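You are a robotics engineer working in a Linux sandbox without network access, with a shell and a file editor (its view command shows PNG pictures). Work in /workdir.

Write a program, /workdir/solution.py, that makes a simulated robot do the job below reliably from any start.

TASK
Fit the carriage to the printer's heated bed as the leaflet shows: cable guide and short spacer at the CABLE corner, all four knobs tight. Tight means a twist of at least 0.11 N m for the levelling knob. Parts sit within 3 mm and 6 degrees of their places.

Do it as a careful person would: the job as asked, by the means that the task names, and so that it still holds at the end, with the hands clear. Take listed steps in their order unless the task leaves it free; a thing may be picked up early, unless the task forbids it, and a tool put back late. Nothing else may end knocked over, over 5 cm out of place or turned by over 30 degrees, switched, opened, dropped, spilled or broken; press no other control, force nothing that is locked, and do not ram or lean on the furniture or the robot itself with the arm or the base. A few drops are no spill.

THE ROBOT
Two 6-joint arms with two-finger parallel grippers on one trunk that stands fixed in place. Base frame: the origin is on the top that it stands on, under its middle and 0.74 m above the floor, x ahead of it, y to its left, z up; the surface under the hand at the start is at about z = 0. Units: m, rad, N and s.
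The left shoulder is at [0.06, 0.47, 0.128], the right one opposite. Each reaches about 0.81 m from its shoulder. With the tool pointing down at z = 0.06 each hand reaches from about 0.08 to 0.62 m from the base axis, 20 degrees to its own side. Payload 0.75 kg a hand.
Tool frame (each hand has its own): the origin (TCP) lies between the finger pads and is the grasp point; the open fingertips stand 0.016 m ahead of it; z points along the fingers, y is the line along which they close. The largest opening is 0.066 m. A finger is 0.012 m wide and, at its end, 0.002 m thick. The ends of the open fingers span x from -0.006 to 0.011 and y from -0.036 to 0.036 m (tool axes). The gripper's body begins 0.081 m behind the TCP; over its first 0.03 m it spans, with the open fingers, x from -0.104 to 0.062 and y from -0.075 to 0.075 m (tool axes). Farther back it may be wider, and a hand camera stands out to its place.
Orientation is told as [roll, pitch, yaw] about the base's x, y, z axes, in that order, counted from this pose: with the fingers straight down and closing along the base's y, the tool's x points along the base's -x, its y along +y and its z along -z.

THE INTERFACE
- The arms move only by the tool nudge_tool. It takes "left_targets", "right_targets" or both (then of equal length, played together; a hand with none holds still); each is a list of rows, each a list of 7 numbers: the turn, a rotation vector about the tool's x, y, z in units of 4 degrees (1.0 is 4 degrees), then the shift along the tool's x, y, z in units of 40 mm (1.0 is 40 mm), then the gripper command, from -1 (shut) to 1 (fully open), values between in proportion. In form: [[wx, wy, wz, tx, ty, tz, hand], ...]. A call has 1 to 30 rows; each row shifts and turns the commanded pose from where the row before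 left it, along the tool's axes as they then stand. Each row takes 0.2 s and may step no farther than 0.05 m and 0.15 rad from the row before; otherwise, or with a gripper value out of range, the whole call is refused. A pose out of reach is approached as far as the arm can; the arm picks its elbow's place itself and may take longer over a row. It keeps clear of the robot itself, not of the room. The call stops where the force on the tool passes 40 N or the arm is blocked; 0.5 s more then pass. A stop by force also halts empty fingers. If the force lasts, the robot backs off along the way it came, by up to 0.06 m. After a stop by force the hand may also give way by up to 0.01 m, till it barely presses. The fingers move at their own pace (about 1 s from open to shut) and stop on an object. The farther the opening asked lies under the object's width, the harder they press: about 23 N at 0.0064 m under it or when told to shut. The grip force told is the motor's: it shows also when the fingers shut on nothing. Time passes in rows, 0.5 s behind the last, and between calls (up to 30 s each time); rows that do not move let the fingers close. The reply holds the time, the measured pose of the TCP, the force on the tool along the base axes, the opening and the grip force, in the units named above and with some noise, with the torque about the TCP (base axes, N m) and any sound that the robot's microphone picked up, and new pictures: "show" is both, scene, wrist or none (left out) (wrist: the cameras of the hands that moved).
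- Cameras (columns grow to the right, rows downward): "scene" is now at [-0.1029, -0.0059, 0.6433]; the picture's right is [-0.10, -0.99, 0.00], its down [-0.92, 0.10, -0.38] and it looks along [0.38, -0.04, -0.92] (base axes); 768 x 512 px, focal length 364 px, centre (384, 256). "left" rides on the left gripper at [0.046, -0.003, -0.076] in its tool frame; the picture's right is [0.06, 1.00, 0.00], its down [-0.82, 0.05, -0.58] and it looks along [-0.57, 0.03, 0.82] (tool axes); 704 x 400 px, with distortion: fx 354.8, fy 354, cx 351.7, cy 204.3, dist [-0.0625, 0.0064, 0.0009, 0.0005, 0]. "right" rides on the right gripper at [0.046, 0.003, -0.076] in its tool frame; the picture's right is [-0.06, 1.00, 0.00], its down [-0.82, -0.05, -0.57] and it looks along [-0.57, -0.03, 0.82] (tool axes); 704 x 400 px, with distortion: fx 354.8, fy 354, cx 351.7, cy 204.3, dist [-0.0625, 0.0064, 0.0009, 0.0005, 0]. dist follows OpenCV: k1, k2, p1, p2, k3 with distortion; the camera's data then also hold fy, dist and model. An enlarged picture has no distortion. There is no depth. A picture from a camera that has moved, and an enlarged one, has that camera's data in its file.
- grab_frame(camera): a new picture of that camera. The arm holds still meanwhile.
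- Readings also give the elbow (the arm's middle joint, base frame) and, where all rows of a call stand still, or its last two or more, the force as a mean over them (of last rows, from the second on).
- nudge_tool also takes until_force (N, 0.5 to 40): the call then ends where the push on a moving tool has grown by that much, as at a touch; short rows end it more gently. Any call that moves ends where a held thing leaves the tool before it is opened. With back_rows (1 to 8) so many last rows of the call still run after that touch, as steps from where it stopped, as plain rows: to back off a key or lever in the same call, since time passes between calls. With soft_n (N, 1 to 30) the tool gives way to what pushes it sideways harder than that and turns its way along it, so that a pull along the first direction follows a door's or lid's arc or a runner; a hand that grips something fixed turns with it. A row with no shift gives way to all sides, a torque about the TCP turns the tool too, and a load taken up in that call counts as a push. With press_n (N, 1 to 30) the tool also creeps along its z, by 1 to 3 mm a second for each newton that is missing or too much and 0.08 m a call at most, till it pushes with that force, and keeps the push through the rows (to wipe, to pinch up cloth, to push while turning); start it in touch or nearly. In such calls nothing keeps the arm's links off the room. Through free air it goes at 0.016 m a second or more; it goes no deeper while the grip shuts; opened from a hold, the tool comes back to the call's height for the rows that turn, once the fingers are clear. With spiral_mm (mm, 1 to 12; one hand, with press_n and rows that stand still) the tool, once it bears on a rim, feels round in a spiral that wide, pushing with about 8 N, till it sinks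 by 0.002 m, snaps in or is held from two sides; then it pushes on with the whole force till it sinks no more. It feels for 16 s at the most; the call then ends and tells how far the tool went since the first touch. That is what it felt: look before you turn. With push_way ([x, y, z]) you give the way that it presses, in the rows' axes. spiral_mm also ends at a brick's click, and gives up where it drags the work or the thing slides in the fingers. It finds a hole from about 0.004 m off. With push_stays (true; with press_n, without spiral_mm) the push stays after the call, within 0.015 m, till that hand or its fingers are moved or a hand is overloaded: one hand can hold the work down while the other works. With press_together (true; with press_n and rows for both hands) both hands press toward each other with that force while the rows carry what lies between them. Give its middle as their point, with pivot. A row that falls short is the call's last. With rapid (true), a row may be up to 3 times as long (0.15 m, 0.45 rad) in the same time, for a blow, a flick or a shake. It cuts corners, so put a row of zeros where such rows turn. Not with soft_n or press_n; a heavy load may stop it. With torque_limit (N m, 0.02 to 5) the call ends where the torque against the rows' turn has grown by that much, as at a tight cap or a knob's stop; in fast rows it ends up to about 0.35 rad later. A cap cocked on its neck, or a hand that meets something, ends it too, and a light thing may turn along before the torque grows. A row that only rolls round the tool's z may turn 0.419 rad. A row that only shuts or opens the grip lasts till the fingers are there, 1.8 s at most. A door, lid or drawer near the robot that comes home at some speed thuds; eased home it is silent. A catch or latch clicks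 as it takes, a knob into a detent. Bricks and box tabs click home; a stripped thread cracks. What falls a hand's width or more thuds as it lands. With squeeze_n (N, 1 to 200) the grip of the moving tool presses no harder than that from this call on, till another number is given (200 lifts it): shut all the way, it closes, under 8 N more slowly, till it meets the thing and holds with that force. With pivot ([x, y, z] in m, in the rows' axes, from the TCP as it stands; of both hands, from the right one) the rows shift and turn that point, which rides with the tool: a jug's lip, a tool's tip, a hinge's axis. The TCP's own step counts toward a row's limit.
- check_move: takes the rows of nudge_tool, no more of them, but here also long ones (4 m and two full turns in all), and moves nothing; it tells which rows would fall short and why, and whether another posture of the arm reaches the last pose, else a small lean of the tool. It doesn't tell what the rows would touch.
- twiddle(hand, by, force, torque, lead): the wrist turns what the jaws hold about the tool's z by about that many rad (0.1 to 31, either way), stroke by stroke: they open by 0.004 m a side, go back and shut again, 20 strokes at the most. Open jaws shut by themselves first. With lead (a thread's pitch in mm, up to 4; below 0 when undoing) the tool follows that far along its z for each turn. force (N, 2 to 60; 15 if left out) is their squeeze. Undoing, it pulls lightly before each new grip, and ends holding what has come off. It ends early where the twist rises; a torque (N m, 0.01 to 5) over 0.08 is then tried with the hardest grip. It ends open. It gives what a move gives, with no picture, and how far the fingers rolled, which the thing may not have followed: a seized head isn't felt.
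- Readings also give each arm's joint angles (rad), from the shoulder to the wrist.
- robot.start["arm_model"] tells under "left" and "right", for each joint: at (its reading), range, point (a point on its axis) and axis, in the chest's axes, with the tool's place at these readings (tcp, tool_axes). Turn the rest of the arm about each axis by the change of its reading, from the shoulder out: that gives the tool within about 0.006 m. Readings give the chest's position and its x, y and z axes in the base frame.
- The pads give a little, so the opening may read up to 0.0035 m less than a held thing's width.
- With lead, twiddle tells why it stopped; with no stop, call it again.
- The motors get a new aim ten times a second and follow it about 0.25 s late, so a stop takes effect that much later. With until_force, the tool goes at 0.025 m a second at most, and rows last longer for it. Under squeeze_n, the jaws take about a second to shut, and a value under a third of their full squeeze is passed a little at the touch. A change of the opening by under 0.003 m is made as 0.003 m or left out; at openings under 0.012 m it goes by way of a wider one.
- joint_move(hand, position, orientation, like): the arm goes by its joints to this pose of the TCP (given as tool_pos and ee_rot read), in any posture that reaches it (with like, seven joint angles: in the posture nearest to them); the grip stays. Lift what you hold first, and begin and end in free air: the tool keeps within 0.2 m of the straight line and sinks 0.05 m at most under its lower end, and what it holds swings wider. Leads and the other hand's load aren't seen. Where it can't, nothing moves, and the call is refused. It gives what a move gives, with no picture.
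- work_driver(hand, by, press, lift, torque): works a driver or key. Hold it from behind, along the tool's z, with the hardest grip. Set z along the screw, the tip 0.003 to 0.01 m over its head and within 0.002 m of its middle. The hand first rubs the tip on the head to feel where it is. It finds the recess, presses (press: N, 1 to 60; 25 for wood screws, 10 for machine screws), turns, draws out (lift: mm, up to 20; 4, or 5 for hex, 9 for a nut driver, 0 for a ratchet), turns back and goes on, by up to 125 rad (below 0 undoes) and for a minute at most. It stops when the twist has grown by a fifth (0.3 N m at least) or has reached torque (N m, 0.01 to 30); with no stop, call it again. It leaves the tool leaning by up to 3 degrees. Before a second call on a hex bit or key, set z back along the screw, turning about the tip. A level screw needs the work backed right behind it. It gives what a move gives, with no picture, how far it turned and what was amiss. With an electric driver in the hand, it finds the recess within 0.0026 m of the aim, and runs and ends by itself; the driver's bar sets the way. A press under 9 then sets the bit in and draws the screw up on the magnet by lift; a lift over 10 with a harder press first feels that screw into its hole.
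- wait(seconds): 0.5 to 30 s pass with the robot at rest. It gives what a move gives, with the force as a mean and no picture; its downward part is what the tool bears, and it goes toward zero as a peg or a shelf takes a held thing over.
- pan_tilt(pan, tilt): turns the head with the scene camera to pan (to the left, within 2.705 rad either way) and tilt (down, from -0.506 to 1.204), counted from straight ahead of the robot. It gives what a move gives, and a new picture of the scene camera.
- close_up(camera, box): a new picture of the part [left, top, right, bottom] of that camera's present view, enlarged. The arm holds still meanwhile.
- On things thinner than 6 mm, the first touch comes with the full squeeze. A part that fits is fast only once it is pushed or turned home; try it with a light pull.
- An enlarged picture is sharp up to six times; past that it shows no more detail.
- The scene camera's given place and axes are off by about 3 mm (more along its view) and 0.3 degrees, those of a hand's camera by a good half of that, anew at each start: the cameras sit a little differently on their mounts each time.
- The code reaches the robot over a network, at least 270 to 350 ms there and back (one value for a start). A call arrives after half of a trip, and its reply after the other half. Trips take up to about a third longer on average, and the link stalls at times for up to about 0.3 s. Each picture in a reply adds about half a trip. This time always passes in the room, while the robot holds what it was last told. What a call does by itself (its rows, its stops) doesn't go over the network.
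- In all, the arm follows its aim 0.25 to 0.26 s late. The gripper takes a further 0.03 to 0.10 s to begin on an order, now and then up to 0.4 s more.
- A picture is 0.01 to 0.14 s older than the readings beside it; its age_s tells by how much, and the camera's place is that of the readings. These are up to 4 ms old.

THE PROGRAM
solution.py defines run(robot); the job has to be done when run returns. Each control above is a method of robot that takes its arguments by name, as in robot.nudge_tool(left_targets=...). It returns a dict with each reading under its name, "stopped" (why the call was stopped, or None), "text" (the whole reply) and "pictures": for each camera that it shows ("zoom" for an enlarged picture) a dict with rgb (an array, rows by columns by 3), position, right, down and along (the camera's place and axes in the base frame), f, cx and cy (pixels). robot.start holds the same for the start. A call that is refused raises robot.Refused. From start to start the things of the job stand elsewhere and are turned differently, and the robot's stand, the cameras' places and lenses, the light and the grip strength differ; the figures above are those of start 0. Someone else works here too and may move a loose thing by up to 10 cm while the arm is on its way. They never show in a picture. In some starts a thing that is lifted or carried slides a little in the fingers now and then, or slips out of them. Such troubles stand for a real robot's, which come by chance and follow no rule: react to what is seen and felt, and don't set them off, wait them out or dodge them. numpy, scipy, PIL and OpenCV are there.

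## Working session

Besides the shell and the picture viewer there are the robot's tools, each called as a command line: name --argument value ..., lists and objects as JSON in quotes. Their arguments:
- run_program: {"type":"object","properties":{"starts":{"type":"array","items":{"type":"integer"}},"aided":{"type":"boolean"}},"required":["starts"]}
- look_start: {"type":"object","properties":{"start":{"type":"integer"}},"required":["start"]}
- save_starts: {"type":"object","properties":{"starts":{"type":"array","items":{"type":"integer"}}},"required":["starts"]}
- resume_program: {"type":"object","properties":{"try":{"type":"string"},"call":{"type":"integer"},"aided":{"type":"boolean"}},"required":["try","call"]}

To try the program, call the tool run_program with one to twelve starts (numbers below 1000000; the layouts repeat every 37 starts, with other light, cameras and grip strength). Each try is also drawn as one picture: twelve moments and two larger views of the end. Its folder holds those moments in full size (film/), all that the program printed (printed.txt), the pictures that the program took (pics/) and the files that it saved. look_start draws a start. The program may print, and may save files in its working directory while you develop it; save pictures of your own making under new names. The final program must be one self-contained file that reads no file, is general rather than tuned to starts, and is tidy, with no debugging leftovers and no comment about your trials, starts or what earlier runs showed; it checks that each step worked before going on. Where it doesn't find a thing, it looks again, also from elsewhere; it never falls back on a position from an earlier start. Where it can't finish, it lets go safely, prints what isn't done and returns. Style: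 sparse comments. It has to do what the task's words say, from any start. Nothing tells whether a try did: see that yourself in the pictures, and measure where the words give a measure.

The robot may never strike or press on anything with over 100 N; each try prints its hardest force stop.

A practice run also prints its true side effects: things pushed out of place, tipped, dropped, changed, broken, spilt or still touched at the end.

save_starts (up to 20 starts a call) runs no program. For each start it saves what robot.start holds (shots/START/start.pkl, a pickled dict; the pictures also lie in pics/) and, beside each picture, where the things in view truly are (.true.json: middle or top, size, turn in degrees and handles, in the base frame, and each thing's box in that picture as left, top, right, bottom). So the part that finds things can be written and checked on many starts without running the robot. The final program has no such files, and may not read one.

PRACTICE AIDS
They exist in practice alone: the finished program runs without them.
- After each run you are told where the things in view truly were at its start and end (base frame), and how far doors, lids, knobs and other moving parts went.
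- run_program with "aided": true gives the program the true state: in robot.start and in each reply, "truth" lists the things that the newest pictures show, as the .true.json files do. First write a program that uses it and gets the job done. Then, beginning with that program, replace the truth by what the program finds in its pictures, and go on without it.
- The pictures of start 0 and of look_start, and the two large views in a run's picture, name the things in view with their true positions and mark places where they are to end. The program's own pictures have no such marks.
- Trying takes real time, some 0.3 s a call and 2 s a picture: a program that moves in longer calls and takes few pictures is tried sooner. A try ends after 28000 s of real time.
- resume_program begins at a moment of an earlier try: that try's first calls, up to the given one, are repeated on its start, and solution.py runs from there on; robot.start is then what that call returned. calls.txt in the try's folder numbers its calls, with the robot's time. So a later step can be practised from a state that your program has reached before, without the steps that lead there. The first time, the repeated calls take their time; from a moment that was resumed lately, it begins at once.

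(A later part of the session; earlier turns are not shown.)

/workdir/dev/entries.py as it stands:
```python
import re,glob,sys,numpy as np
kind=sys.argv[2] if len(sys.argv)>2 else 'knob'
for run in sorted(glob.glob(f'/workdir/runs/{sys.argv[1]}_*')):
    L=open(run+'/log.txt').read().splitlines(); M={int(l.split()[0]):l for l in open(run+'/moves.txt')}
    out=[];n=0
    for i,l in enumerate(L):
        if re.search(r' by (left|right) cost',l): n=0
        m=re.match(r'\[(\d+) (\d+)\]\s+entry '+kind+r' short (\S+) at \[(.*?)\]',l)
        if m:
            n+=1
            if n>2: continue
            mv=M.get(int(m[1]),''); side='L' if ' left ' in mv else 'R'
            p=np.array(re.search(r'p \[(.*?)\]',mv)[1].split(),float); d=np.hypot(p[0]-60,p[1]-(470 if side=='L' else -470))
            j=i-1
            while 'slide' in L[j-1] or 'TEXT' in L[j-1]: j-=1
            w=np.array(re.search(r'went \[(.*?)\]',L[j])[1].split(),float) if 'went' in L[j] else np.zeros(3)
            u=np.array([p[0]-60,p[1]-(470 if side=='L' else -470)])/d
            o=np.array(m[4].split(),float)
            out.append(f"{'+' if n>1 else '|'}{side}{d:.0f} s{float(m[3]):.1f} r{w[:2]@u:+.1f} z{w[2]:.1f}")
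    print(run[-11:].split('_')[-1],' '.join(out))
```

run_program --starts '[3,4,12,13,15,16,17,0,37,38,42,49]' --aided true

```text
start 3: the program ran to its end; ended at 2416 s after 1143 calls; force stops 0; side effects: none; picture: runs/018_start3/film.png
truly, at the start (base frame, m): heated bed middle [0.243, 0.022, 0.019], turned -93.0 degrees; cable guide middle [0.299, 0.342, 0.018], turned -95.0 degrees; short spacer middle [0.236, 0.353, 0.015], turned -95.0 degrees; long spacer middle [0.21, 0.309, 0.017], turned 105.0 degrees; long spacer middle [0.241, 0.243, 0.017], turned -50.0 degrees; long spacer middle [0.255, 0.168, 0.017], turned -28.0 degrees; bed carriage middle [0.225, -0.296, 0.018], turned 120.0 degrees; levelling knob middle [-0.021, 0.223, 0.007], turned 43.0 degrees; levelling knob middle [0.076, 0.229, 0.007], turned 101.0 degrees; levelling knob middle [0.173, 0.205, 0.015], turned -71.0 degrees; levelling knob middle [0.288, 0.209, 0.015], turned -95.0 degrees; leaflet middle [0.483, -0.061, 0.133], turned -91.0 degrees; spacer board middle [0.23, 0.278, 0.006], turned -95.0 degrees; carriage board middle [0.212, -0.266, 0.004], turned -86.0 degrees
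truly, at the end (base frame, m): heated bed middle [0.234, 0.025, 0.019], turned -94.0 degrees; long spacer middle [0.304, -0.055, 0.013], turned 115.0 degrees; bed carriage middle [0.234, 0.026, 0.032], turned 86.0 degrees; levelling knob middle [0.304, -0.055, 0.033], turned 92.0 degrees; levelling knob middle [0.314, 0.095, 0.033], turned -6.0 degrees; levelling knob middle [0.154, -0.045, 0.033], turned -163.0 degrees; levelling knob middle [0.164, 0.105, 0.033], turned -131.0 degrees; spacer board middle [0.23, 0.278, 0.006], turned -95.0 degrees; carriage board middle [0.212, -0.266, 0.004], turned -86.0 degrees; model kit box middle [0.52, -0.43, 0.035], turned -96.0 degrees
[218] Looking again: the short spacer is not where it was seen.
[329] Looking again: the short spacer is not where it was seen.
[440] Looking again: the short spacer is not where it was seen.
[532] Looking again: the short spacer is not where it was seen.
[919] Looking again: the short spacer does not go on.
[2416] undone []

start 4: the program ran to its end; ended at 2285 s after 1132 calls; force stops 0; side effects: none; picture: runs/018_start4/film.png
truly, at the start (base frame, m): heated bed middle [0.325, -0.08, 0.019], turned -90.0 degrees; cable guide middle [0.378, 0.274, 0.016], turned -35.0 degrees; short spacer middle [0.33, 0.24, 0.015], turned -90.0 degrees; long spacer middle [0.33, 0.188, 0.017], turned -90.0 degrees; long spacer middle [0.299, 0.166, 0.017], turned -10.0 degrees; long spacer middle [0.306, 0.044, 0.009], turned 79.0 degrees; bed carriage middle [0.268, -0.334, 0.018], turned 177.0 degrees; levelling knob middle [0.103, 0.227, 0.007], turned -90.0 degrees; levelling knob middle [0.22, 0.184, 0.009], turned 123.0 degrees; levelling knob middle [0.236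, 0.097, 0.015], turned -11.0 degrees; levelling knob middle [0.392, 0.12, 0.015], turned -90.0 degrees; spacer board middle [0.33, 0.165, 0.006], turned -90.0 degrees; leaflet middle [0.611, -0.099, 0.133], turned -90.0 degrees; carriage board middle [0.337, -0.366, 0.004], turned -100.0 degrees
truly, at the end (base frame, m): heated bed middle [0.295, -0.093, 0.019], turned -91.0 degrees; cable guide middle [0.387, -0.02, 0.01], turned -92.0 degrees; long spacer middle [0.37, -0.168, 0.013], turned 123.0 degrees; bed carriage middle [0.295, -0.094, 0.032], turned 89.0 degrees; levelling knob middle [0.37, -0.169, 0.033], turned 119.0 degrees; levelling knob middle [0.221, -0.018, 0.033], turned -132.0 degrees; levelling knob middle [0.371, -0.019, 0.033], turned -4.0 degrees; levelling knob middle [0.22, -0.168, 0.033], turned 171.0 degrees; carriage board middle [0.337, -0.366, 0.004], turned -100.0 degrees; spacer board middle [0.33, 0.165, 0.006], turned -90.0 degrees; model kit box middle [0.62, -0.53, 0.035], turned -96.0 degrees
[95] Looking again: the left arm does not reach there.
[979] Looking again: the knob has tipped in the fingers.
[1080] Looking again: the knob has tipped in the fingers.
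[2285] undone []

start 12: the program ran to its end; ended at 1520 s after 708 calls; force stops 0; side effects: none; picture: runs/018_start12/film.png
truly, at the start (base frame, m): heated bed middle [0.222, 0.016, 0.019], turned -84.0 degrees; cable guide middle [0.294, 0.335, 0.018], turned -90.0 degrees; short spacer middle [0.234, 0.323, 0.015], turned -97.0 degrees; long spacer middle [0.23, 0.288, 0.017], turned -90.0 degrees; long spacer middle [0.23, 0.25, 0.017], turned -118.0 degrees; long spacer middle [0.23, 0.184, 0.017], turned -90.0 degrees; bed carriage middle [0.215, -0.251, 0.018], turned -49.0 degrees; levelling knob middle [-0.007, 0.223, 0.007], turned 115.0 degrees; levelling knob middle [0.1, 0.271, 0.007], turned 77.0 degrees; levelling knob middle [0.172, 0.17, 0.015], turned 54.0 degrees; levelling knob middle [0.292, 0.22, 0.015], turned -90.0 degrees; leaflet middle [0.484, -0.07, 0.133], turned -91.0 degrees; carriage board middle [0.219, -0.21, 0.004], turned -91.0 degrees; spacer board middle [0.23, 0.265, 0.006], turned -90.0 degrees
truly, at the end (base frame, m): heated bed middle [0.215, 0.015, 0.019], turned -86.0 degrees; long spacer middle [0.294, -0.055, 0.013], turned -61.0 degrees; bed carriage middle [0.215, 0.015, 0.032], turned -86.0 degrees; levelling knob middle [0.295, -0.055, 0.033], turned 150.0 degrees; levelling knob middle [0.134, 0.084, 0.033], turned 70.0 degrees; levelling knob middle [0.284, 0.095, 0.033], turned -85.0 degrees; levelling knob middle [0.146, -0.066, 0.033], turned 138.0 degrees; spacer board middle [0.23, 0.265, 0.006], turned -90.0 degrees; model kit box middle [0.52, -0.43, 0.035], turned -96.0 degrees; carriage board middle [0.219, -0.21, 0.004], turned -91.0 degrees
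[1519] undone []

start 13: the program ran to its end; ended at 1523 s after 744 calls; force stops 1, the hardest at 40 N; side effects: none; picture: runs/018_start13/film.png
truly, at the start (base frame, m): heated bed middle [0.226, 0.023, 0.019], turned -90.0 degrees; cable guide middle [0.284, 0.317, 0.018], turned 116.0 degrees; short spacer middle [0.208, 0.358, 0.015], turned -152.0 degrees; long spacer middle [0.23, 0.288, 0.017], turned -90.0 degrees; long spacer middle [0.23, 0.236, 0.017], turned -90.0 degrees; long spacer middle [0.231, 0.156, 0.017], turned 140.0 degrees; bed carriage middle [0.246, -0.196, 0.018], turned 95.0 degrees; levelling knob middle [-0.001, 0.315, 0.007], turned 100.0 degrees; levelling knob middle [0.165, 0.265, 0.015], turned -90.0 degrees; levelling knob middle [0.032, 0.18, 0.007], turned 110.0 degrees; levelling knob middle [0.292, 0.22, 0.015], turned -90.0 degrees; model kit box middle [0.52, -0.43, 0.035], turned -96.0 degrees; spacer board middle [0.23, 0.265, 0.006], turned -90.0 degrees; carriage board middle [0.224, -0.206, 0.004], turned -94.0 degrees; leaflet middle [0.475, 0.013, 0.133], turned -96.0 degrees
truly, at the end (base frame, m): heated bed middle [0.218, 0.025, 0.019], turned -91.0 degrees; long spacer middle [0.291, -0.051, 0.013], turned -56.0 degrees; bed carriage middle [0.218, 0.026, 0.032], turned 89.0 degrees; levelling knob middle [0.144, 0.101, 0.033], turned 157.0 degrees; levelling knob middle [0.142, -0.049, 0.033], turned 149.0 degrees; levelling knob middle [0.292, -0.051, 0.033], turned 134.0 degrees; levelling knob middle [0.294, 0.099, 0.033], turned 125.0 degrees; spacer board middle [0.23, 0.266, 0.006], turned -90.0 degrees; model kit box middle [0.52, -0.43, 0.035], turned -96.0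 degrees; carriage board middle [0.224, -0.206, 0.004], turned -94.0 degrees
[1523] undone []

start 15: the program ran to its end; ended at 1555 s after 752 calls; force stops 1, the hardest at 40 N; side effects: none; picture: runs/018_start15/film.png
truly, at the start (base frame, m): heated bed middle [0.216, 0.001, 0.019], turned -87.0 degrees; cable guide middle [0.323, 0.316, 0.016], turned 36.0 degrees; short spacer middle [0.26, 0.354, 0.015], turned 76.0 degrees; long spacer middle [0.26, 0.303, 0.017], turned -134.0 degrees; long spacer middle [0.208, 0.272, 0.017], turned 43.0 degrees; long spacer middle [0.218, 0.16, 0.017], turned -130.0 degrees; bed carriage middle [0.194, -0.263, 0.018], turned 16.0 degrees; levelling knob middle [0.16, 0.329, 0.015], turned 1.0 degrees; levelling knob middle [-0.004, 0.262, 0.007], turned -19.0 degrees; levelling knob middle [0.148, 0.241, 0.015], turned -174.0 degrees; levelling knob middle [0.292, 0.22, 0.015], turned -90.0 degrees; model kit box middle [0.52, -0.43, 0.035], turned -96.0 degrees; spacer board middle [0.23, 0.265, 0.006], turned -90.0 degrees; carriage board middle [0.21, -0.241, 0.004], turned -79.0 degrees; leaflet middle [0.49, 0.071, 0.133], turned -82.0 degrees
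truly, at the end (base frame, m): heated bed middle [0.209, 0.003, 0.019], turned -88.0 degrees; long spacer middle [0.286, -0.07, 0.013], turned -18.0 degrees; bed carriage middle [0.208, 0.003, 0.032], turned -88.0 degrees; levelling knob middle [0.132, 0.076, 0.033], turned -26.0 degrees; levelling knob middle [0.286, -0.07, 0.033], turned 26.0 degrees; levelling knob middle [0.136, -0.074, 0.033], turned 72.0 degrees; levelling knob middle [0.282, 0.08, 0.033], turned 167.0 degrees; spacer board middle [0.23, 0.265, 0.006], turned -90.0 degrees; model kit box middle [0.52, -0.43, 0.035], turned -96.0 degrees; carriage board middle [0.21, -0.241, 0.004], turned -79.0 degrees
[1555] undone []

start 16: the program ran to its end; ended at 1863 s after 914 calls; force stops 0; side effects: none; picture: runs/018_start16/film.png
truly, at the start (base frame, m): heated bed middle [0.275, -0.03, 0.019], turned -90.0 degrees; cable guide middle [0.38, 0.252, 0.015], turned 134.0 degrees; short spacer middle [0.255, 0.302, 0.015], turned 70.0 degrees; long spacer middle [0.281, 0.217, 0.017], turned 15.0 degrees; long spacer middle [0.296, 0.186, 0.017], turned 179.0 degrees; long spacer middle [0.271, 0.095, 0.009], turned 175.0 degrees; bed carriage middle [0.283, -0.242, 0.018], turned -173.0 degrees; levelling knob middle [0.066, 0.22, 0.007], turned 19.0 degrees; levelling knob middle [0.089, 0.146, 0.007], turned 165.0 degrees; levelling knob middle [0.215, 0.14, 0.015], turned -90.0 degrees; levelling knob middle [0.342, 0.17, 0.015], turned -90.0 degrees; leaflet middle [0.5, -0.104, 0.133], turned -91.0 degrees; spacer board middle [0.28, 0.215, 0.006], turned -90.0 degrees; carriage board middle [0.28, -0.265, 0.004], turned -90.0 degrees
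truly, at the end (base frame, m): heated bed middle [0.264, -0.029, 0.019], turned -94.0 degrees; cable guide middle [0.36, 0.041, 0.01], turned -90.0 degrees; long spacer middle [0.334, -0.109, 0.013], turned -131.0 degrees; bed carriage middle [0.264, -0.028, 0.032], turned 86.0 degrees; levelling knob middle [0.194, 0.051, 0.033], turned 20.0 degrees; levelling knob middle [0.334, -0.109, 0.033], turned -179.0 degrees; levelling knob middle [0.184, -0.099, 0.033], turned 174.0 degrees; levelling knob middle [0.344, 0.04, 0.033], turned 143.0 degrees; carriage board middle [0.28, -0.265, 0.004], turned -90.0 degrees; spacer board middle [0.28, 0.215, 0.006], turned -90.0 degrees; model kit box middle [0.57, -0.48, 0.035], turned -96.0 degrees
[528] Looking again: the long spacer is not where it was seen.
[1863] undone []

start 17: the program ran to its end; ended at 1540 s after 742 calls; force stops 0; side effects: none; picture: runs/018_start17/film.png
truly, at the start (base frame, m): heated bed middle [0.22, -0.023, 0.019], turned -85.0 degrees; cable guide middle [0.303, 0.267, 0.018], turned 127.0 degrees; short spacer middle [0.269, 0.318, 0.015], turned -57.0 degrees; long spacer middle [0.23, 0.238, 0.017], turned -90.0 degrees; long spacer middle [0.236, 0.194, 0.017], turned 110.0 degrees; long spacer middle [0.205, 0.113, 0.017], turned -87.0 degrees; bed carriage middle [0.194, -0.294, 0.018], turned 135.0 degrees; levelling knob middle [0.165, 0.29, 0.015], turned -90.0 degrees; levelling knob middle [0.036, 0.211, 0.007], turned 11.0 degrees; levelling knob middle [0.021, 0.13, 0.007], turned -86.0 degrees; levelling knob middle [0.292, 0.17, 0.015], turned -90.0 degrees; leaflet middle [0.512, -0.109, 0.133], turned -91.0 degrees; spacer board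 middle [0.23, 0.215, 0.006], turned -90.0 degrees; carriage board middle [0.224, -0.269, 0.004], turned -82.0 degrees
truly, at the end (base frame, m): heated bed middle [0.213, -0.021, 0.019], turned -87.0 degrees; cable guide middle [0.299, 0.06, 0.01], turned -86.0 degrees; short spacer middle [0.283, 0.059, 0.015], turned 171.0 degrees; long spacer middle [0.292, -0.091, 0.013], turned -31.0 degrees; bed carriage middle [0.212, -0.02, 0.032], turned 93.0 degrees; levelling knob middle [0.143, -0.1, 0.033], turned -173.0 degrees; levelling knob middle [0.133, 0.05, 0.033], turned 22.0 degrees; levelling knob middle [0.292, -0.091, 0.033], turned 35.0 degrees; levelling knob middle [0.283, 0.059, 0.033], turned 133.0 degrees; carriage board middle [0.224, -0.269, 0.004], turned -82.0 degrees; model kit box middle [0.52, -0.48, 0.035], turned -96.0 degrees; spacer board middle [0.231, 0.215, 0.006], turned -90.0 degrees
[1540] undone []

start 0: the program ran to its end; ended at 1506 s after 734 calls; force stops 0; side effects: none; picture: runs/018_start0/film.png
truly, at the start (base frame, m): heated bed middle [0.213, 0.011, 0.019], turned -85.0 degrees; cable guide middle [0.324, 0.37, 0.015], turned 154.0 degrees; short spacer middle [0.227, 0.368, 0.015], turned 112.0 degrees; long spacer middle [0.234, 0.304, 0.017], turned -79.0 degrees; long spacer middle [0.243, 0.215, 0.017], turned -1.0 degrees; long spacer middle [0.22, 0.185, 0.017], turned -92.0 degrees; bed carriage middle [0.225, -0.272, 0.018], turned 85.0 degrees; levelling knob middle [0.161, 0.343, 0.015], turned -92.0 degrees; levelling knob middle [0.118, 0.269, 0.013], turned 28.0 degrees; levelling knob middle [0.167, 0.17, 0.015], turned 112.0 degrees; levelling knob middle [0.301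, 0.21, 0.015], turned 15.0 degrees; model kit box middle [0.52, -0.43, 0.035], turned -96.0 degrees; spacer board middle [0.223, 0.266, 0.006], turned -92.0 degrees; carriage board middle [0.235, -0.231, 0.004], turned -87.0 degrees; leaflet middle [0.485, -0.055, 0.133], turned -99.0 degrees
truly, at the end (base frame, m): heated bed middle [0.206, 0.007, 0.019], turned -85.0 degrees; cable guide middle [0.29, 0.088, 0.01], turned -85.0 degrees; bed carriage middle [0.205, 0.008, 0.032], turned 95.0 degrees; levelling knob middle [0.137, -0.074, 0.033], turned 157.0 degrees; levelling knob middle [0.286, -0.062, 0.033], turned 138.0 degrees; levelling knob middle [0.274, 0.088, 0.033], turned -136.0 degrees; levelling knob middle [0.125, 0.076, 0.033], turned -41.0 degrees; spacer board middle [0.223, 0.266, 0.006], turned -92.0 degrees; model kit box middle [0.52, -0.43, 0.035], turned -96.0 degrees; carriage board middle [0.235, -0.231, 0.004], turned -87.0 degrees
[529] Looking again: the knob is not where it was seen.
[1506] undone []

start 37: the program ran to its end; ended at 2181 s after 1061 calls; force stops 0; side effects: none; picture: runs/018_start37/film.png
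truly, at the start (base frame, m): heated bed middle [0.213, 0.011, 0.019], turned -85.0 degrees; cable guide middle [0.324, 0.37, 0.015], turned 154.0 degrees; short spacer middle [0.227, 0.368, 0.015], turned 112.0 degrees; long spacer middle [0.234, 0.304, 0.017], turned -79.0 degrees; long spacer middle [0.243, 0.215, 0.017], turned -1.0 degrees; long spacer middle [0.22, 0.185, 0.017], turned -92.0 degrees; bed carriage middle [0.225, -0.272, 0.018], turned 85.0 degrees; levelling knob middle [0.161, 0.343, 0.015], turned -92.0 degrees; levelling knob middle [0.118, 0.269, 0.013], turned 28.0 degrees; levelling knob middle [0.167, 0.17, 0.015], turned 112.0 degrees; levelling knob middle [0.301, 0.21, 0.015], turned 15.0 degrees; model kit box middle [0.52, -0.43, 0.035], turned -96.0 degrees; spacer board middle [0.223, 0.266, 0.006], turned -92.0 degrees; carriage board middle [0.235, -0.231, 0.004], turned -87.0 degrees; leaflet middle [0.485, -0.055, 0.133], turned -99.0 degrees
truly, at the end (base frame, m): heated bed middle [0.208, 0.01, 0.019], turned -88.0 degrees; cable guide middle [0.296, 0.089, 0.01], turned -88.0 degrees; long spacer middle [0.286, -0.061, 0.013], turned 72.0 degrees; bed carriage middle [0.208, 0.011, 0.032], turned 92.0 degrees; levelling knob middle [0.287, -0.061, 0.033], turned 13.0 degrees; levelling knob middle [0.13, 0.082, 0.033], turned -68.0 degrees; levelling knob middle [0.28, 0.089, 0.033], turned -4.0 degrees; levelling knob middle [0.137, -0.068, 0.033], turned -99.0 degrees; spacer board middle [0.224, 0.265, 0.006], turned -92.0 degrees; model kit box middle [0.52, -0.43, 0.035], turned -96.0 degrees; carriage board middle [0.235, -0.231, 0.004], turned -87.0 degrees
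[107] Looking again: the cable guide is not in the fingers.
[143] Looking again: the fingers don't get round the cable guide.
[184] Looking again: the fingers don't get round the cable guide.
[382] Looking again: the short spacer is not in the fingers.
[485] Looking again: the long spacer is not in the fingers.
[662] Looking again: the long spacer is not in the fingers.
[844] Looking again: the long spacer is not in the fingers.
[937] Looking again: the carriage is not in the fingers.
[1056] Looking again: the knob is not in the fingers.
[1319] Looking again: the knob is not in the fingers.
[1566] Looking again: the left arm has no clear way.
[1608] Looking again: the knob is not in the fingers.
[1901] Looking again: the knob is not in the fingers.
[2180] undone []

start 38: the program ran to its end; ended at 2654 s after 1290 calls; force stops 0; side effects: none; picture: runs/018_start38/film.png
truly, at the start (base frame, m): heated bed middle [0.305, 0.029, 0.019], turned -85.0 degrees; cable guide middle [0.378, 0.375, 0.014], turned 75.0 degrees; short spacer middle [0.277, 0.366, 0.015], turned -90.0 degrees; long spacer middle [0.277, 0.314, 0.017], turned -90.0 degrees; long spacer middle [0.259, 0.279, 0.017], turned 6.0 degrees; long spacer middle [0.277, 0.21, 0.017], turned -90.0 degrees; bed carriage middle [0.235, -0.251, 0.018], turned -113.0 degrees; levelling knob middle [0.064, 0.321, 0.007], turned 134.0 degrees; levelling knob middle [0.206, 0.326, 0.015], turned 83.0 degrees; levelling knob middle [0.114, 0.227, 0.007], turned -72.0 degrees; levelling knob middle [0.337, 0.286, 0.015], turned 71.0 degrees; model kit box middle [0.57, -0.43, 0.035], turned -96.0 degrees; spacer board middle [0.277, 0.291, 0.006], turned -90.0 degrees; carriage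 board middle [0.281, -0.229, 0.004], turned -85.0 degrees
truly, at the end (base frame, m): heated bed middle [0.329, 0.035, 0.019], turned -97.0 degrees; long spacer middle [0.246, -0.03, 0.013], turned 92.0 degrees; long spacer middle [0.394, -0.048, 0.013], turned -63.0 degrees; bed carriage middle [0.329, 0.036, 0.032], turned -97.0 degrees; levelling knob middle [0.413, 0.101, 0.033], turned -151.0 degrees; levelling knob middle [0.264, 0.119, 0.033], turned 154.0 degrees; levelling knob middle [0.246, -0.03, 0.033], turned 137.0 degrees; levelling knob middle [0.395, -0.048, 0.033], turned 74.0 degrees; spacer board middle [0.277, 0.292, 0.006], turned -90.0 degrees; carriage board middle [0.281, -0.229, 0.004], turned -85.0 degrees; model kit box middle [0.57, -0.43, 0.035], turned -96.0 degrees
[72] Looking again: the left arm does not reach there.
[117] Looking again: the cable guide is not in the fingers.
[232] Looking again: the short spacer is not in the fingers.
[357] Looking again: the long spacer is not in the fingers.
[578] Looking again: the long spacer is not in the fingers.
[731] Looking again: the long spacer is not in the fingers.
[902] Looking again: the carriage is not in the fingers.
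[1043] Looking again: the knob is not in the fingers.
[1151] Looking again: the knob is not where it was seen.
[1520] Looking again: the knob does not get tight.
[1674] Looking again: the knob is not in the fingers.
[1974] Looking again: the knob is not in the fingers.
[2247] Looking again: the knob is not in the fingers.
[2299] Looking again: something is under the left hand.
[2654] undone []

start 42: the program ran to its end; ended at 1119 s after 541 calls; force stops 0; side effects: none; picture: runs/018_start42/film.png
truly, at the start (base frame, m): heated bed middle [0.29, 0.057, 0.019], turned -84.0 degrees; cable guide middle [0.329, 0.446, 0.012], turned -157.0 degrees; short spacer middle [0.295, 0.383, 0.015], turned -157.0 degrees; long spacer middle [0.28, 0.338, 0.017], turned -90.0 degrees; long spacer middle [0.253, 0.299, 0.017], turned -4.0 degrees; long spacer middle [0.268, 0.219, 0.017], turned -163.0 degrees; bed carriage middle [0.256, -0.22, 0.018], turned -77.0 degrees; levelling knob middle [0.215, 0.39, 0.015], turned -90.0 degrees; levelling knob middle [0.185, 0.317, 0.015], turned -169.0 degrees; levelling knob middle [0.111, 0.258, 0.007], turned -59.0 degrees; levelling knob middle [0.322, 0.252, 0.015], turned -93.0 degrees; model kit box middle [0.57, -0.38, 0.035], turned -96.0 degrees; spacer board middle [0.28, 0.315, 0.006], turned -90.0 degrees; carriage board middle [0.25, -0.194, 0.004], turned -107.0 degrees
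truly, at the end (base frame, m): heated bed middle [0.29, 0.057, 0.019], turned -84.0 degrees; cable guide middle [0.265, 0.229, 0.016], turned 136.0 degrees; short spacer middle [0.299, 0.375, 0.015], turned -157.0 degrees; long spacer middle [0.284, 0.33, 0.017], turned -89.0 degrees; long spacer middle [0.258, 0.29, 0.017], turned -4.0 degrees; long spacer middle [0.277, 0.203, 0.017], turned -165.0 degrees; bed carriage middle [0.256, -0.22, 0.018], turned -77.0 degrees; levelling knob middle [0.219, 0.381, 0.015], turned -89.0 degrees; levelling knob middle [0.19, 0.308, 0.015], turned -169.0 degrees; levelling knob middle [0.111, 0.258, 0.007], turned -59.0 degrees; levelling knob middle [0.327, 0.244, 0.015], turned -93.0 degrees; spacer board middle [0.285, 0.307, 0.006], turned -89.0 degrees; carriage board middle [0.25, -0.194, 0.004], turned -107.0 degrees; model kit box middle [0.57, -0.38, 0.035], turned -96.0 degrees
[105] Looking again: the cable guide is not in the fingers.
[138] Looking again: the fingers don't get round the cable guide.
[167] Looking again: the fingers don't get round the cable guide.
[269] Looking again: the fingers don't get round the cable guide.
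[370] Looking again: the fingers don't get round the cable guide.
[475] Looking again: the fingers don't get round the cable guide.
[600] Looking again: the fingers don't get round the cable guide.
[705] Looking again: the fingers don't get round the cable guide.
[806] Looking again: the fingers don't get round the cable guide.
[908] Looking again: the fingers don't get round the cable guide.
[1012] Looking again: the fingers don't get round the cable guide.
[1113] Looking again: the fingers don't get round the cable guide.
[1119] undone ['fit a cable guide', 'fit a short spacer', 'fit a long spacer', 'fit a long spacer', 'fit a long spacer', 'fit a carriage', 'fit a knob', 'fit a knob', 'fit a knob', 'fit a knob']

start 49: the program ran to its end; ended at 3536 s after 1734 calls; force stops 0; side effects: none; picture: runs/018_start49/film.png
truly, at the start (base frame, m): heated bed middle [0.222, 0.016, 0.019], turned -84.0 degrees; cable guide middle [0.294, 0.335, 0.018], turned -90.0 degrees; short spacer middle [0.234, 0.323, 0.015], turned -97.0 degrees; long spacer middle [0.23, 0.288, 0.017], turned -90.0 degrees; long spacer middle [0.23, 0.25, 0.017], turned -118.0 degrees; long spacer middle [0.23, 0.184, 0.017], turned -90.0 degrees; bed carriage middle [0.215, -0.251, 0.018], turned -49.0 degrees; levelling knob middle [-0.007, 0.223, 0.007], turned 115.0 degrees; levelling knob middle [0.1, 0.271, 0.007], turned 77.0 degrees; levelling knob middle [0.172, 0.17, 0.015], turned 54.0 degrees; levelling knob middle [0.292, 0.22, 0.015], turned -90.0 degrees; model kit box middle [0.52, -0.43, 0.035], turned -96.0 degrees; spacer board middle [0.23, 0.265, 0.006], turned -90.0 degrees; carriage board middle [0.219, -0.21, 0.004], turned -91.0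 degrees; leaflet middle [0.484, -0.07, 0.133], turned -91.0 degrees
truly, at the end (base frame, m): heated bed middle [0.185, 0.023, 0.019], turned -98.0 degrees; long spacer middle [0.249, -0.061, 0.013], turned 5.0 degrees; bed carriage middle [0.185, 0.023, 0.032], turned 82.0 degrees; levelling knob middle [0.249, -0.061, 0.033], turned 148.0 degrees; levelling knob middle [0.121, 0.108, 0.033], turned -178.0 degrees; levelling knob middle [0.1, -0.04, 0.034], turned -37.0 degrees; levelling knob middle [0.269, 0.087, 0.033], turned 158.0 degrees; spacer board middle [0.224, 0.261, 0.006], turned -90.0 degrees; model kit box middle [0.52, -0.43, 0.035], turned -96.0 degrees; carriage board middle [0.219, -0.21, 0.004], turned -91.0 degrees
[77] Looking again: the cable guide is not in the fingers.
[199] Looking again: the short spacer is not in the fingers.
[359] Looking again: the long spacer is not in the fingers.
[568] Looking again: the long spacer is not in the fingers.
[772] Looking again: the long spacer is not in the fingers.
[881] Looking again: the carriage is not in the fingers.
[985] Looking again: the knob is not in the fingers.
[1245] Looking again: the knob is not in the fingers.
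[1345] Looking again: the knob is not where it was seen.
[2192] Looking again: the knob does not get tight.
[2883] Looking again: the knob does not get tight.
[2979] Looking again: the knob is not in the fingers.
[3245] Looking again: the knob is not in the fingers.
[3536] undone []
```

```bash
cd /workdir && python3 dev/entries.py 018 2>&1 | tail -14 | cut -c1-200; cat dev/lg.sh; grep -h STOPPED runs/018_start13/log.txt runs/018_start15/log.txt | grep -v -i torque | cut -c1-200 | head
```

```text
start0 |L443 s0.4 r+0.5 z-8.8 |L553 s0.4 r-0.4 z-7.2 |L406 s0.9 r+0.1 z-9.1 |R464 s-1.9 r+0.8 z-7.6
start12 |L438 s0.6 r+0.4 z-6.6 |L544 s0.3 r+0.5 z-8.2 |L397 s0.9 r-0.6 z-9.9 |R481 s-0.6 r+0.3 z-6.0
start13 |L441 s0.3 r+0.4 z-4.5 |L529 s0.2 r-0.0 z-4.6 |L386 s0.7 r-0.0 z-9.5 |R481 s-0.1 r+0.8 z-5.4
start15 |L449 s0.2 r+0.5 z-7.1 |L551 s0.5 r+0.2 z-7.7 |L405 s0.9 r-0.4 z-10.5 |R464 s-0.2 r-0.1 z-7.2
start16 |L514 s0.3 r+0.3 z-8.2 |R400 s-1.4 r-0.4 z-7.0 |L446 s0.8 r-0.7 z-9.9 |R470 s-0.5 r-0.1 z-7.2
start17 |L473 s-0.1 r+0.4 z-6.8 |R378 s-0.5 r-0.6 z-5.7 |L432 s0.9 r-0.3 z-6.6 |R444 s-0.7 r+0.4 z-6.9
start3 |L458 s0.1 r+0.6 z-5.2 |L526 s0.1 r+0.8 z-5.9 |L383 s0.6 r+0.3 z-5.9 |R487 s4.0 r+0.3 z-6.6 +R484 s-1.3 r-0.9 z-7.4
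start37 |L442 s-0.0 r-0.4 z-9.2 |L549 s-0.3 r+0.3 z-5.9 |L399 s1.8 r+0.7 z-7.1 |R463 s-0.4 r-0.7 z-9.6
start38 |L479 s0.1 r+0.1 z-8.0 |L538 s0.4 r+0.6 z-4.9 |L412 s0.2 r+0.2 z-5.8 |R536 s-0.4 r+0.2 z-8.8
start4 |R562 s7.1 r+1.8 z-3.9 +R561 s6.8 r+1.7 z-5.8 |R560 s6.8 r+0.6 z-3.4 +R560 s6.7 r+0.7 z-6.3 |R562 s7.3 r+0.8 z-5.4 +R561 s6.2 r-0.3 z-6.3 |R352 s4.5 r+0.2 z-6.2 +R353 s6.0 r+0.7 z-4.8 |L516 s-0
start42 
start49 |L441 s-0.4 r-0.2 z-4.5 |R414 s-0.2 r-0.7 z-9.2 |L373 s0.1 r-0.2 z-8.7 |R454 s-0.4 r+0.1 z-7.0
#!/bin/bash
# lg.sh run from_time to_time [pattern to drop]
awk -v a=$2 -v b=$3 '{t=$2; gsub(/\]/,"",t); if (t+0>=a && t+0<=b) print}' /workdir/runs/$1/log.txt | grep -v "TEXT\|detour\|${4:-settle\|ckpt}" | tr -s ' ' | cut -c1-${5:-170}
[198 371]    STOPPED stopped in row 1 (left hand): the force on the tool passed its limit at 40 N (the readings are from after the stop); the commanded pose is now the measured one :: lead [ 0.87  0.2
[207 391]    STOPPED stopped in row 1 (left hand): the force on the tool passed its limit at 40 N (the readings are from after the stop); the commanded pose is now the measured one :: lead [-5.14 11.5
```

```bash
cd /workdir && sh dev/lg.sh 018_start3 100 700 'settle|slide|reply' 150 | head -70
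```

```text
[51 100] slide 38.6 told 36.0 went [ 0.27 -0.81 -36.09] F [ 2.6 -3.6 5.1]
[52 101] slide 38.6 told 38.5 went [ 0.07 -0.42 -38.29] F [ 2.9 -3.7 8. ]
[52 101] entry cable guide short 0.3 at [ 0.3 -0.45 0.3 1.16 2.88 1.34]
[56 108] sight bed 1 1 [0.93 0.93 0.96 0.19 0. ] moved [ 0.2 -0.32 -1.04] [-0.13 -0.06 0.02]
[57 108] placed cable guide 0.88 off [ 0.04 -0.77 0.52] [ 0.38 -0.31 -0.26]
[58 110] ckpt 1 False call 58
[62 122] short spacer at [0.24 0.36 0.02] 0.74
[64 122] short spacer at [0.24 0.36 0.02] 0.75
[65 122] short spacer at [ 0.02 -0.04 0.02] 0.66
[65 122] short spacer at [0.24 0.36 0.02] 0.70
[66 122] short spacer at [ 0.01 -0.04 0.02] 0.69
[67 122] short spacer at [0.24 0.36 0.02] 0.72
[68 122] short spacer at [0.24 0.36 0.02] 0.70
[71 140] short spacer at [0.25 0.36 0.02] 0.68
[75 152] short spacer at [0.32 0.09 0.01] 0.73
[80 168] short spacer at [-0.31 0.26 0.02] 0.52
[80 168] short spacer at [-0.01 -0.07 0.02] 0.65
[80 168] short spacer at [-0.28 0.26 0.02] 0.46
[80 168] short spacer at [0.16 0.12 0.01] 0.45
[85 184] short spacer at [0.33 0.03 0.01] 0.59
[89 195] short spacer at [ 0.08 -0.6 0.02] 0.49
[92 206] short spacer at [-0.03 0.08 0.02] 0.82
[92 206] short spacer at [-0.09 0.02 0.02] 0.67
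[95 218] TROUBLE the short spacer is not where it was seen
[100 228] bed [ 0.24 0.03 0. -0. 0. -1.62] [0.97 0.96 0.99 0. 0. ]
[101 228] carriage at [ 0.23 -0.29 0.02] 0.88
[103 228] long spacer at [0.26 0.17 0.02] 0.96
[103 228] long spacer at [0.24 0.25 0.02] 0.96
[103 228] knob at [0.17 0.21 0.02] 1.06
[103 228] knob at [0.29 0.21 0.02] 1.05
[103 228] knob at [0.08 0.23 0.02] 1.07
[103 228] short spacer at [0.24 0.36 0.02] 0.73
[103 228] long spacer at [0.22 0.32 0.02] 1.00
[103 228] knob at [-0.01 0.22 0.02] 0.49
[105 233] short spacer at [0.24 0.36 0.02] 0.73
[107 233] short spacer at [0.24 0.36 0.02] 0.75
[108 233] short spacer at [ 0.02 -0.04 0.02] 0.65
[108 233] short spacer at [0.24 0.36 0.02] 0.71
[109 233] short spacer at [ 0.01 -0.04 0.02] 0.68
[110 233] short spacer at [0.24 0.36 0.02] 0.73
[111 233] short spacer at [0.24 0.36 0.02] 0.71
[114 252] short spacer at [0.25 0.36 0.02] 0.69
[123 280] short spacer at [-0.3 0.26 0.02] 0.54
[128 295] short spacer at [0.33 0.03 0.01] 0.54
[132 306] short spacer at [ 0.09 -0.46 0.02] 0.29
[132 306] short spacer at [ 0.08 -0.6 0.02] 0.50
[135 318] short spacer at [-0.03 0.08 0.02] 0.75
[135 318] short spacer at [-0.09 0.02 0.02] 0.61
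[138 329] TROUBLE the short spacer is not where it was seen
[143 338] bed [ 0.24 0.03 0. -0. 0. -1.62] [0.97 0.96 0.99 0. 0. ]
[144 338] carriage at [ 0.23 -0.29 0.02] 0.88
[146 338] short spacer at [0.28 0.27 0.02] 0.68
[146 338] long spacer at [0.26 0.17 0.02] 0.97
[146 338] long spacer at [0.25 0.25 0.02] 0.96
[146 338] knob at [0.17 0.21 0.02] 1.06
[146 338] knob at [0.29 0.21 0.02] 1.06
[146 338] knob at [0.08 0.23 0.02] 1.06
[146 338] short spacer at [0.28 0.27 0.02] 0.68
[146 338] long spacer at [0.22 0.32 0.02] 1.00
[146 338] knob at [-0.01 0.22 0.02] 0.43
[148 344] short spacer at [0.28 0.27 0.02] 0.68
[149 344] short spacer at [0.28 0.27 0.02] 0.67
[150 344] short spacer at [0.28 0.27 0.02] 0.70
[151 344] short spacer at [ 0.02 -0.04 0.02] 0.65
[151 344] short spacer at [0.28 0.27 0.02] 0.71
[152 344] short spacer at [ 0.01 -0.04 0.02] 0.68
[153 344] short spacer at [0.28 0.27 0.02] 0.69
[154 344] short spacer at [0.28 0.27 0.02] 0.71
[157 361] short spacer at [0.28 0.27 0.02] 0.69
[161 373] short spacer at [0.28 0.27 0.02] 0.66
```

```bash
cd /workdir && ls runs/018_start3/pics | sed -n '1,400p' | awk -F_ '$1+0>=60 && $1+0<=96' | grep -v json | tr '\n' ' '; sh dev/lg.sh 018_start3 373 1000 'settle\|slide\|spacer at\|knob at\|carriage at' 150 | cut -c1-130 | head -70; cat dev/lib.py dev/mont.py
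```

```text
070_left.png 071_zoom.png 076_scene.png 077_zoom.png 078_zoom.png 079_zoom.png 080_zoom.png 082_zoom.png 083_zoom.png 084_zoom.png 085_zoom.png 088_left.png 091_left.png 093_left.png 096_left.png [181 440] TROUBLE the short spacer is not where it was seen
[186 450] bed [ 0.24 0.03 0. -0. 0. -1.62] [0.97 0.96 0.99 0. 0. ]
[219 532] TROUBLE the short spacer is not where it was seen
[224 542] bed [ 0.24 0.03 0. -0. 0. -1.62] [0.97 0.96 0.99 0. 0. ]
[262 644] spot short spacer 0.75 [281.25 263.87 8.1 ] tilt 0.4 moved [ 6.74 -6.26 -0.9 ]
[262 644] short spacer by left cost 0.23 lean 0.00 direct True
[268 661] spot short spacer 0.89 [281.68 265.45 8.99] tilt 0.2 moved [0.36 1.55 0.77]
[268 661] pick miss [-2.45 0.63 16.21]
[270 665] spot short spacer 0.86 [281.71 265.39 9.1 ] tilt 0.3 moved [ 0.01 -0.06 0.14]
[270 665] pick miss [ 0.74 0.43 17.26]
[274 672] gripped 0.0128 held [ 3.62 0. 14.52] tilt 0.1
[276 674] sight held 0.79 moved [-0.84 0.76 -7.7 ] [-10.34 0.76 -0.35] width 0.013
[280 690] sight held 0.78 moved [ 0.15 0.13 -0.16] [ 0.34 0.11 -0.02] width 0.0128
[281 690] sight bed 1 0 [0.76 0. 0.84 0.09 0. ] moved [ 4.82 -0.48 -0.32] [-0.07 -0.29 -0.3 ]
[284 695] sight held 0.76 moved [ 0.02 -0. -0.04] [ 0.32 -0.15 0.02] width 0.0128
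[285 695] sight bed 1 0 [0.79 0. 0.94 0.13 0. ] moved [ 4.73 -0.67 -0.26] [-0.13 -0.24 -0.37]
[288 700] sight held 0.75 moved [ 0. -0.05 -0.08] [ 0.23 -0.19 0.03] width 0.0128
[289 700] sight bed 1 1 [0.61 0.88 0.79 0.23 0. ] moved [5.07 5.11 0.06] [-0.2 -0.02 -0.11]
[292 706] sight held 0.69 moved [ 0.27 0.06 -0.65] [ 0.11 -0.18 0.03] width 0.0128
[293 706] sight bed 0 1 [0.8 0.55 0.72 0.5 0. ] moved [ 0.21 -0.24 0.31] [ 0.14 0.07 -0.12]
[293 706] line up 0 miss [-0.11 -0.44 0.93] [ 0.3 -0.28 0.23]
[297 714] entry short spacer short 8.2 at [-0.74 0.1 8.19 5.05 1.75 -0.89]
[299 716] sight held 0.88 moved [ 0.28 -0.39 -0.6 ] [ 0.82 -0.3 0.05] width 0.0144
[302 721] sight held 0.84 moved [-0.17 -0.1 0.48] [ 0.48 0.13 -0.02] width 0.0144
[303 721] sight bed 1 0 [0.72 0. 0.86 0.41 0. ] moved [-1.18 -0.55 -0.62] [ 0.08 -0.23 0.23]
[306 727] sight held 0.84 moved [ 0.05 -0.02 -0.13] [ 0.16 -0.02 0. ] width 0.0144
[307 727] sight bed 1 0 [0.59 0. 0.96 0.32 0. ] moved [-1.17 -0.83 -0.69] [-0.13 -0.2 0.04]
[310 732] sight held 0.80 moved [ 0.13 0. -0.35] [ 0.12 -0.04 0.01] width 0.0144
[311 732] sight bed 1 1 [0.8 0.89 0.76 0. 0. ] moved [-0.74 -0.06 -0.14] [-0.08 -0.04 0.27]
[314 737] sight held 0.87 moved [ 0.04 -0.03 -0.12] [ 0.22 -0.08 0.01] width 0.0144
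[315 737] sight bed 0 1 [0.91 0.46 0.8 0.5 0. ] moved [-0.28 -0.16 0.06] [0.15 0.09 0.01]
[315 737] line up 0 miss [-0.54 -0.04 0.14] [ 0.14 -0.31 0.09]
[319 745] entry short spacer short 8.5 at [-0.75 0.02 8.5 1.78 0.24 -3.39]
[321 748] sight held 0.85 moved [-0.02 0. 0.06] [ 0.07 0.02 -0. ] width 0.0144
[324 753] sight held 0.84 moved [-0.18 -0.04 0.48] [ 0.15 0.22 -0.03] width 0.0144
[325 753] sight bed 1 0 [0.75 0. 0.85 0.39 0. ] moved [-0.2 -0.43 -0.51] [ 0.03 -0.28 -0.07]
[328 758] sight held 0.83 moved [-0.01 0.01 0.01] [ 0.11 -0.07 0.01] width 0.0144
[329 758] sight bed 1 0 [0.63 0. 0.9 0.31 0. ] moved [-0.42 -0.36 -0.59] [-0.1 -0.29 -0.1 ]
[332 764] sight held 0.82 moved [ 0.15 0.04 -0.42] [-0.12 -0.09 0.01] width 0.0144
[333 764] sight bed 1 1 [0.89 0.88 0.8 0. 0. ] moved [0.35 0.22 0.02] [-0.12 -0.1 0.06]
[339 778] sight held 0.88 moved [ 0.02 -0.03 -0.08] [ 0.34 -0.06 0.01] width 0.0144
[340 778] sight bed 0 1 [0.9 0.54 0.82 0.5 0. ] moved [-0.35 -0.2 -0.25] [ 0.03 0.17 -0.06]
[340 778] line up 0 miss [-0.51 0.46 -0.26] [-0.13 -0.24 -0.25]
[342 782] entry short spacer short 29.2 at [-1.77 1.21 29.2 -3.83 0.74 1.3 ]
[344 784] sight held 0.87 moved [ 0.04 0.09 -0.35] [ 1.14 0.15 -0.02] width 0.0144
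[347 789] sight held 0.84 moved [-0.13 -0.14 0.35] [ 0.67 0.04 -0.01] width 0.0144
[348 789] sight bed 1 0 [0.75 0. 0.88 0.47 0. ] moved [-0.21 -0.38 -0.44] [ 0.07 -0.31 -0.14]
[351 794] sight held 0.84 moved [-0.09 -0.05 0.18] [ 0.26 0.02 -0. ] width 0.0144
[352 794] sight bed 1 0 [0.69 0. 0.92 0.26 0. ] moved [-0.02 -0.23 -0.04] [ 0.09 -0.41 -0.05]
[355 800] sight held 0.81 moved [ 0.17 -0.02 -0.42] [ 0.08 -0.12 0.01] width 0.0144
[356 800] sight bed 1 1 [0.85 0.9 0.84 0. 0. ] moved [0.58 0.3 0.08] [-0. -0.1 0.01]
[361 811] sight held 0.88 moved [ 0. -0.01 -0.02] [ 0.11 0. -0. ] width 0.0144
[362 811] sight bed 0 1 [0.91 0.62 0.84 0.56 0. ] moved [-1.15 -0.27 0.14] [-0.07 0.11 0.13]
[362 811] line up 0 miss [-1.53 0.04 -0.36] [-0.29 0.08 0.02]
[365 818] sight held 0.88 moved [-0.02 -0.01 0.01] [ 0.12 -0.05 0. ] width 0.0144
[366 818] sight bed 0 1 [0.91 0.62 0.82 0.56 0. ] moved [-1.58 0.65 0.17] [0.03 0.12 0.27]
[366 818] line up 1 miss [-1.09 0.97 -0.75] [ 0.1 -0.13 -0.24]
[368 822] sight held 0.86 moved [ 0.03 -0.01 -0.03] [ 0.09 0.03 -0. ] width 0.0144
[369 822] sight bed 0 1 [0.9 0.58 0.8 0.56 0. ] moved [-0.84 -0.1 -0.16] [ 0.06 -0.14 -0.03]
[369 822] line up 2 miss [-0.36 -0.01 0.08] [-0.14 -0.2 -0.34]
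[373 830] entry short spacer short 8.1 at [-0.65 -0.09 8.09 0.17 -0.2 -1.67]
[375 832] sight held 0.86 moved [ 0.04 0.02 -0.05] [ 0.03 0.08 -0.01] width 0.0144
[378 837] sight held 0.85 moved [-0.1 0. 0.23] [ 0.01 0.04 -0. ] width 0.0144
[379 837] sight bed 1 0 [0.75 0. 0.91 0.39 0. ] moved [-0.1 -0.55 -0.55] [ 0.06 -0.3 0.1 ]
[382 842] sight held 0.83 moved [-0.07 -0. 0.15] [ 0.04 0.02 -0. ] width 0.0144
[383 842] sight bed 1 0 [0.74 0. 0.89 0.24 0. ] moved [ 0.07 -1.33 -0.8 ] [ 0.07 -0.29 0.02]
[386 848] sight held 0.88 moved [ 0.23 0.38 -0.88] [ 1.22 0. -0. ] width 0.0144
[387 848] sight bed 1 1 [0.87 0.85 0.83 0. 0. ] moved [0.35 0.07 0. ] [-0.09 -0.01 0.16]
[395 868] sight held 0.87 moved [-0.12 -0.23 0.18] [ 1.13 -0.12 0. ] width 0.0144
[396 868] sight bed 0 1 [0.91 0.64 0.83 0.47 0. ] moved [-0.99 0.02 -0.08] [ 0.07 -0.1 -0.03]
import os
os.environ['OPENBLAS_NUM_THREADS']='1'
import sys,pickle,glob,json,time
exec(''.join(open(f).read() for f in sorted(glob.glob('/workdir/src/[a-y]_*.py'))))
from PIL import Image
np.set_printoptions(precision=3,suppress=True,linewidth=200)
def toolof(r,s): return pose(r[s+'_tool_pos'],Rotation.from_euler('xyz',r[s+'_ee_rot']).as_matrix()@DOWN)
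def loadpic(f):
    p=json.load(open(f[:-4]+'.json')); p['rgb']=np.array(Image.open(f).convert('RGB')); return p
def dots(im,uv,c,r=9):
    for u in uv: cv2.circle(im,tuple(np.round(np.clip(u,-1e4,1e4)*8).astype(int)),r,c,-1,cv2.LINE_AA,3)
def overlay(view,T,shape,size=420):
    p,t,o,ol=shape.seen_from(inv(T)[:3,3]); uv=view.pixel(at(T,p))
    c=(uv.min(0)+uv.max(0))/2; h=np.ptp(uv,axis=0).max()*1.2; k=size/h
    M=np.array([[k,0,size/2-c[0]*k],[0,k,size/2-c[1]*k]])
    im=cv2.warpAffine((255*(view.rgb/255)**.75).astype(np.uint8),M,(size,size),flags=cv2.INTER_CUBIC)
    uv=uv@M[:,:2].T+M[:,2]; dots(im,uv[ol],(255,255,0)); dots(im,uv[~ol],(255,0,255))
    return im
def sheet(tiles,cols,f='/tmp/m1.png'):
    h=max(t.shape[0] for t in tiles); w=max(t.shape[1] for t in tiles)
    W=np.zeros((h*((len(tiles)+cols-1)//cols),w*cols,3),np.uint8)
    for k,t in enumerate(tiles): W[k//cols*h:k//cols*h+t.shape[0],k%cols*w:k%cols*w+t.shape[1]]=t
    Image.fromarray(W).save(f)

def note(*a,**k): pass
def note_reply(*a,**k): pass
def note_view(*a,**k): pass

def loadrun(d):
    """call number -> picture file; list of fits"""
    d='/workdir/runs/'+d
    calls=[l.split() for l in open(d+'/calls.txt')]
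    nums=[int(c[0]) for c in calls if c[-1] in('close_up','grab_frame','pan_tilt')]
    fs=sorted((f for f in glob.glob(d+'/pics/*.png') if not os.path.basename(f).startswith('000_')),key=lambda f:int(os.path.basename(f).split('_')[0]))
    pics=dict(zip(nums[::-1],fs[::-1])); fits=[]
    with open(d+'/fits.pkl','rb') as f:
        while True:
            try: fits.append(pickle.load(f))
            except EOFError: break
    return pics,fits
def viewof(pics,fit):
    v=View(loadpic(pics[fit[0]])); v.pose=fit[2]; v.free=np.unpackbits(fit[3])[:v.free.size].reshape(v.free.shape).copy(); return v
KINDS={k.name:k for k in(GUIDE,SHORT,LONG,CARRIAGE,KNOB)}
import sys
from PIL import Image, ImageDraw
def mont(files,out,cols=2,scale=1.0):
    ims=[Image.open(f).convert('RGB') for f in files]
    w=int(max(i.width for i in ims)*scale); h=int(max(i.height for i in ims)*scale)
    W=Image.new('RGB',(w*cols,h*((len(ims)+cols-1)//cols)))
    for k,(i,f) in enumerate(zip(ims,files)):
        i=i.resize((int(i.width*scale),int(i.height*scale)),Image.LANCZOS)
        ImageDraw.Draw(i).text((3,3),f.split('/')[-1][:-4],fill=(255,255,0))
        W.paste(i,((k%cols)*w,(k//cols)*h))
    W.save(out)
if __name__=='__main__':
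    mont(sys.argv[4:],sys.argv[1],int(sys.argv[2]),float(sys.argv[3]))
```

```bash
cd /workdir && ls runs/018_start3/ov | awk -F_ '$1+0>=255 && $1+0<=300' | tr '\n' ' '; python3 dev/mont.py /tmp/m1.png 4 0.7 $(ls runs/018_start3/ov/* | awk -F/ '{n=$NF+0; if (n>=255 && n<=300) print}' | grep -v bed | head -8)
```

```text
0262_spot.jpg 0268_spot.jpg 0270_spot.jpg 0276_held.jpg 0280_held.jpg 0281_bed.jpg 0284_held.jpg 0285_bed.jpg 0288_held.jpg 0289_bed.jpg 0292_held.jpg 0293_bed.jpg 0299_held.jpg 
```

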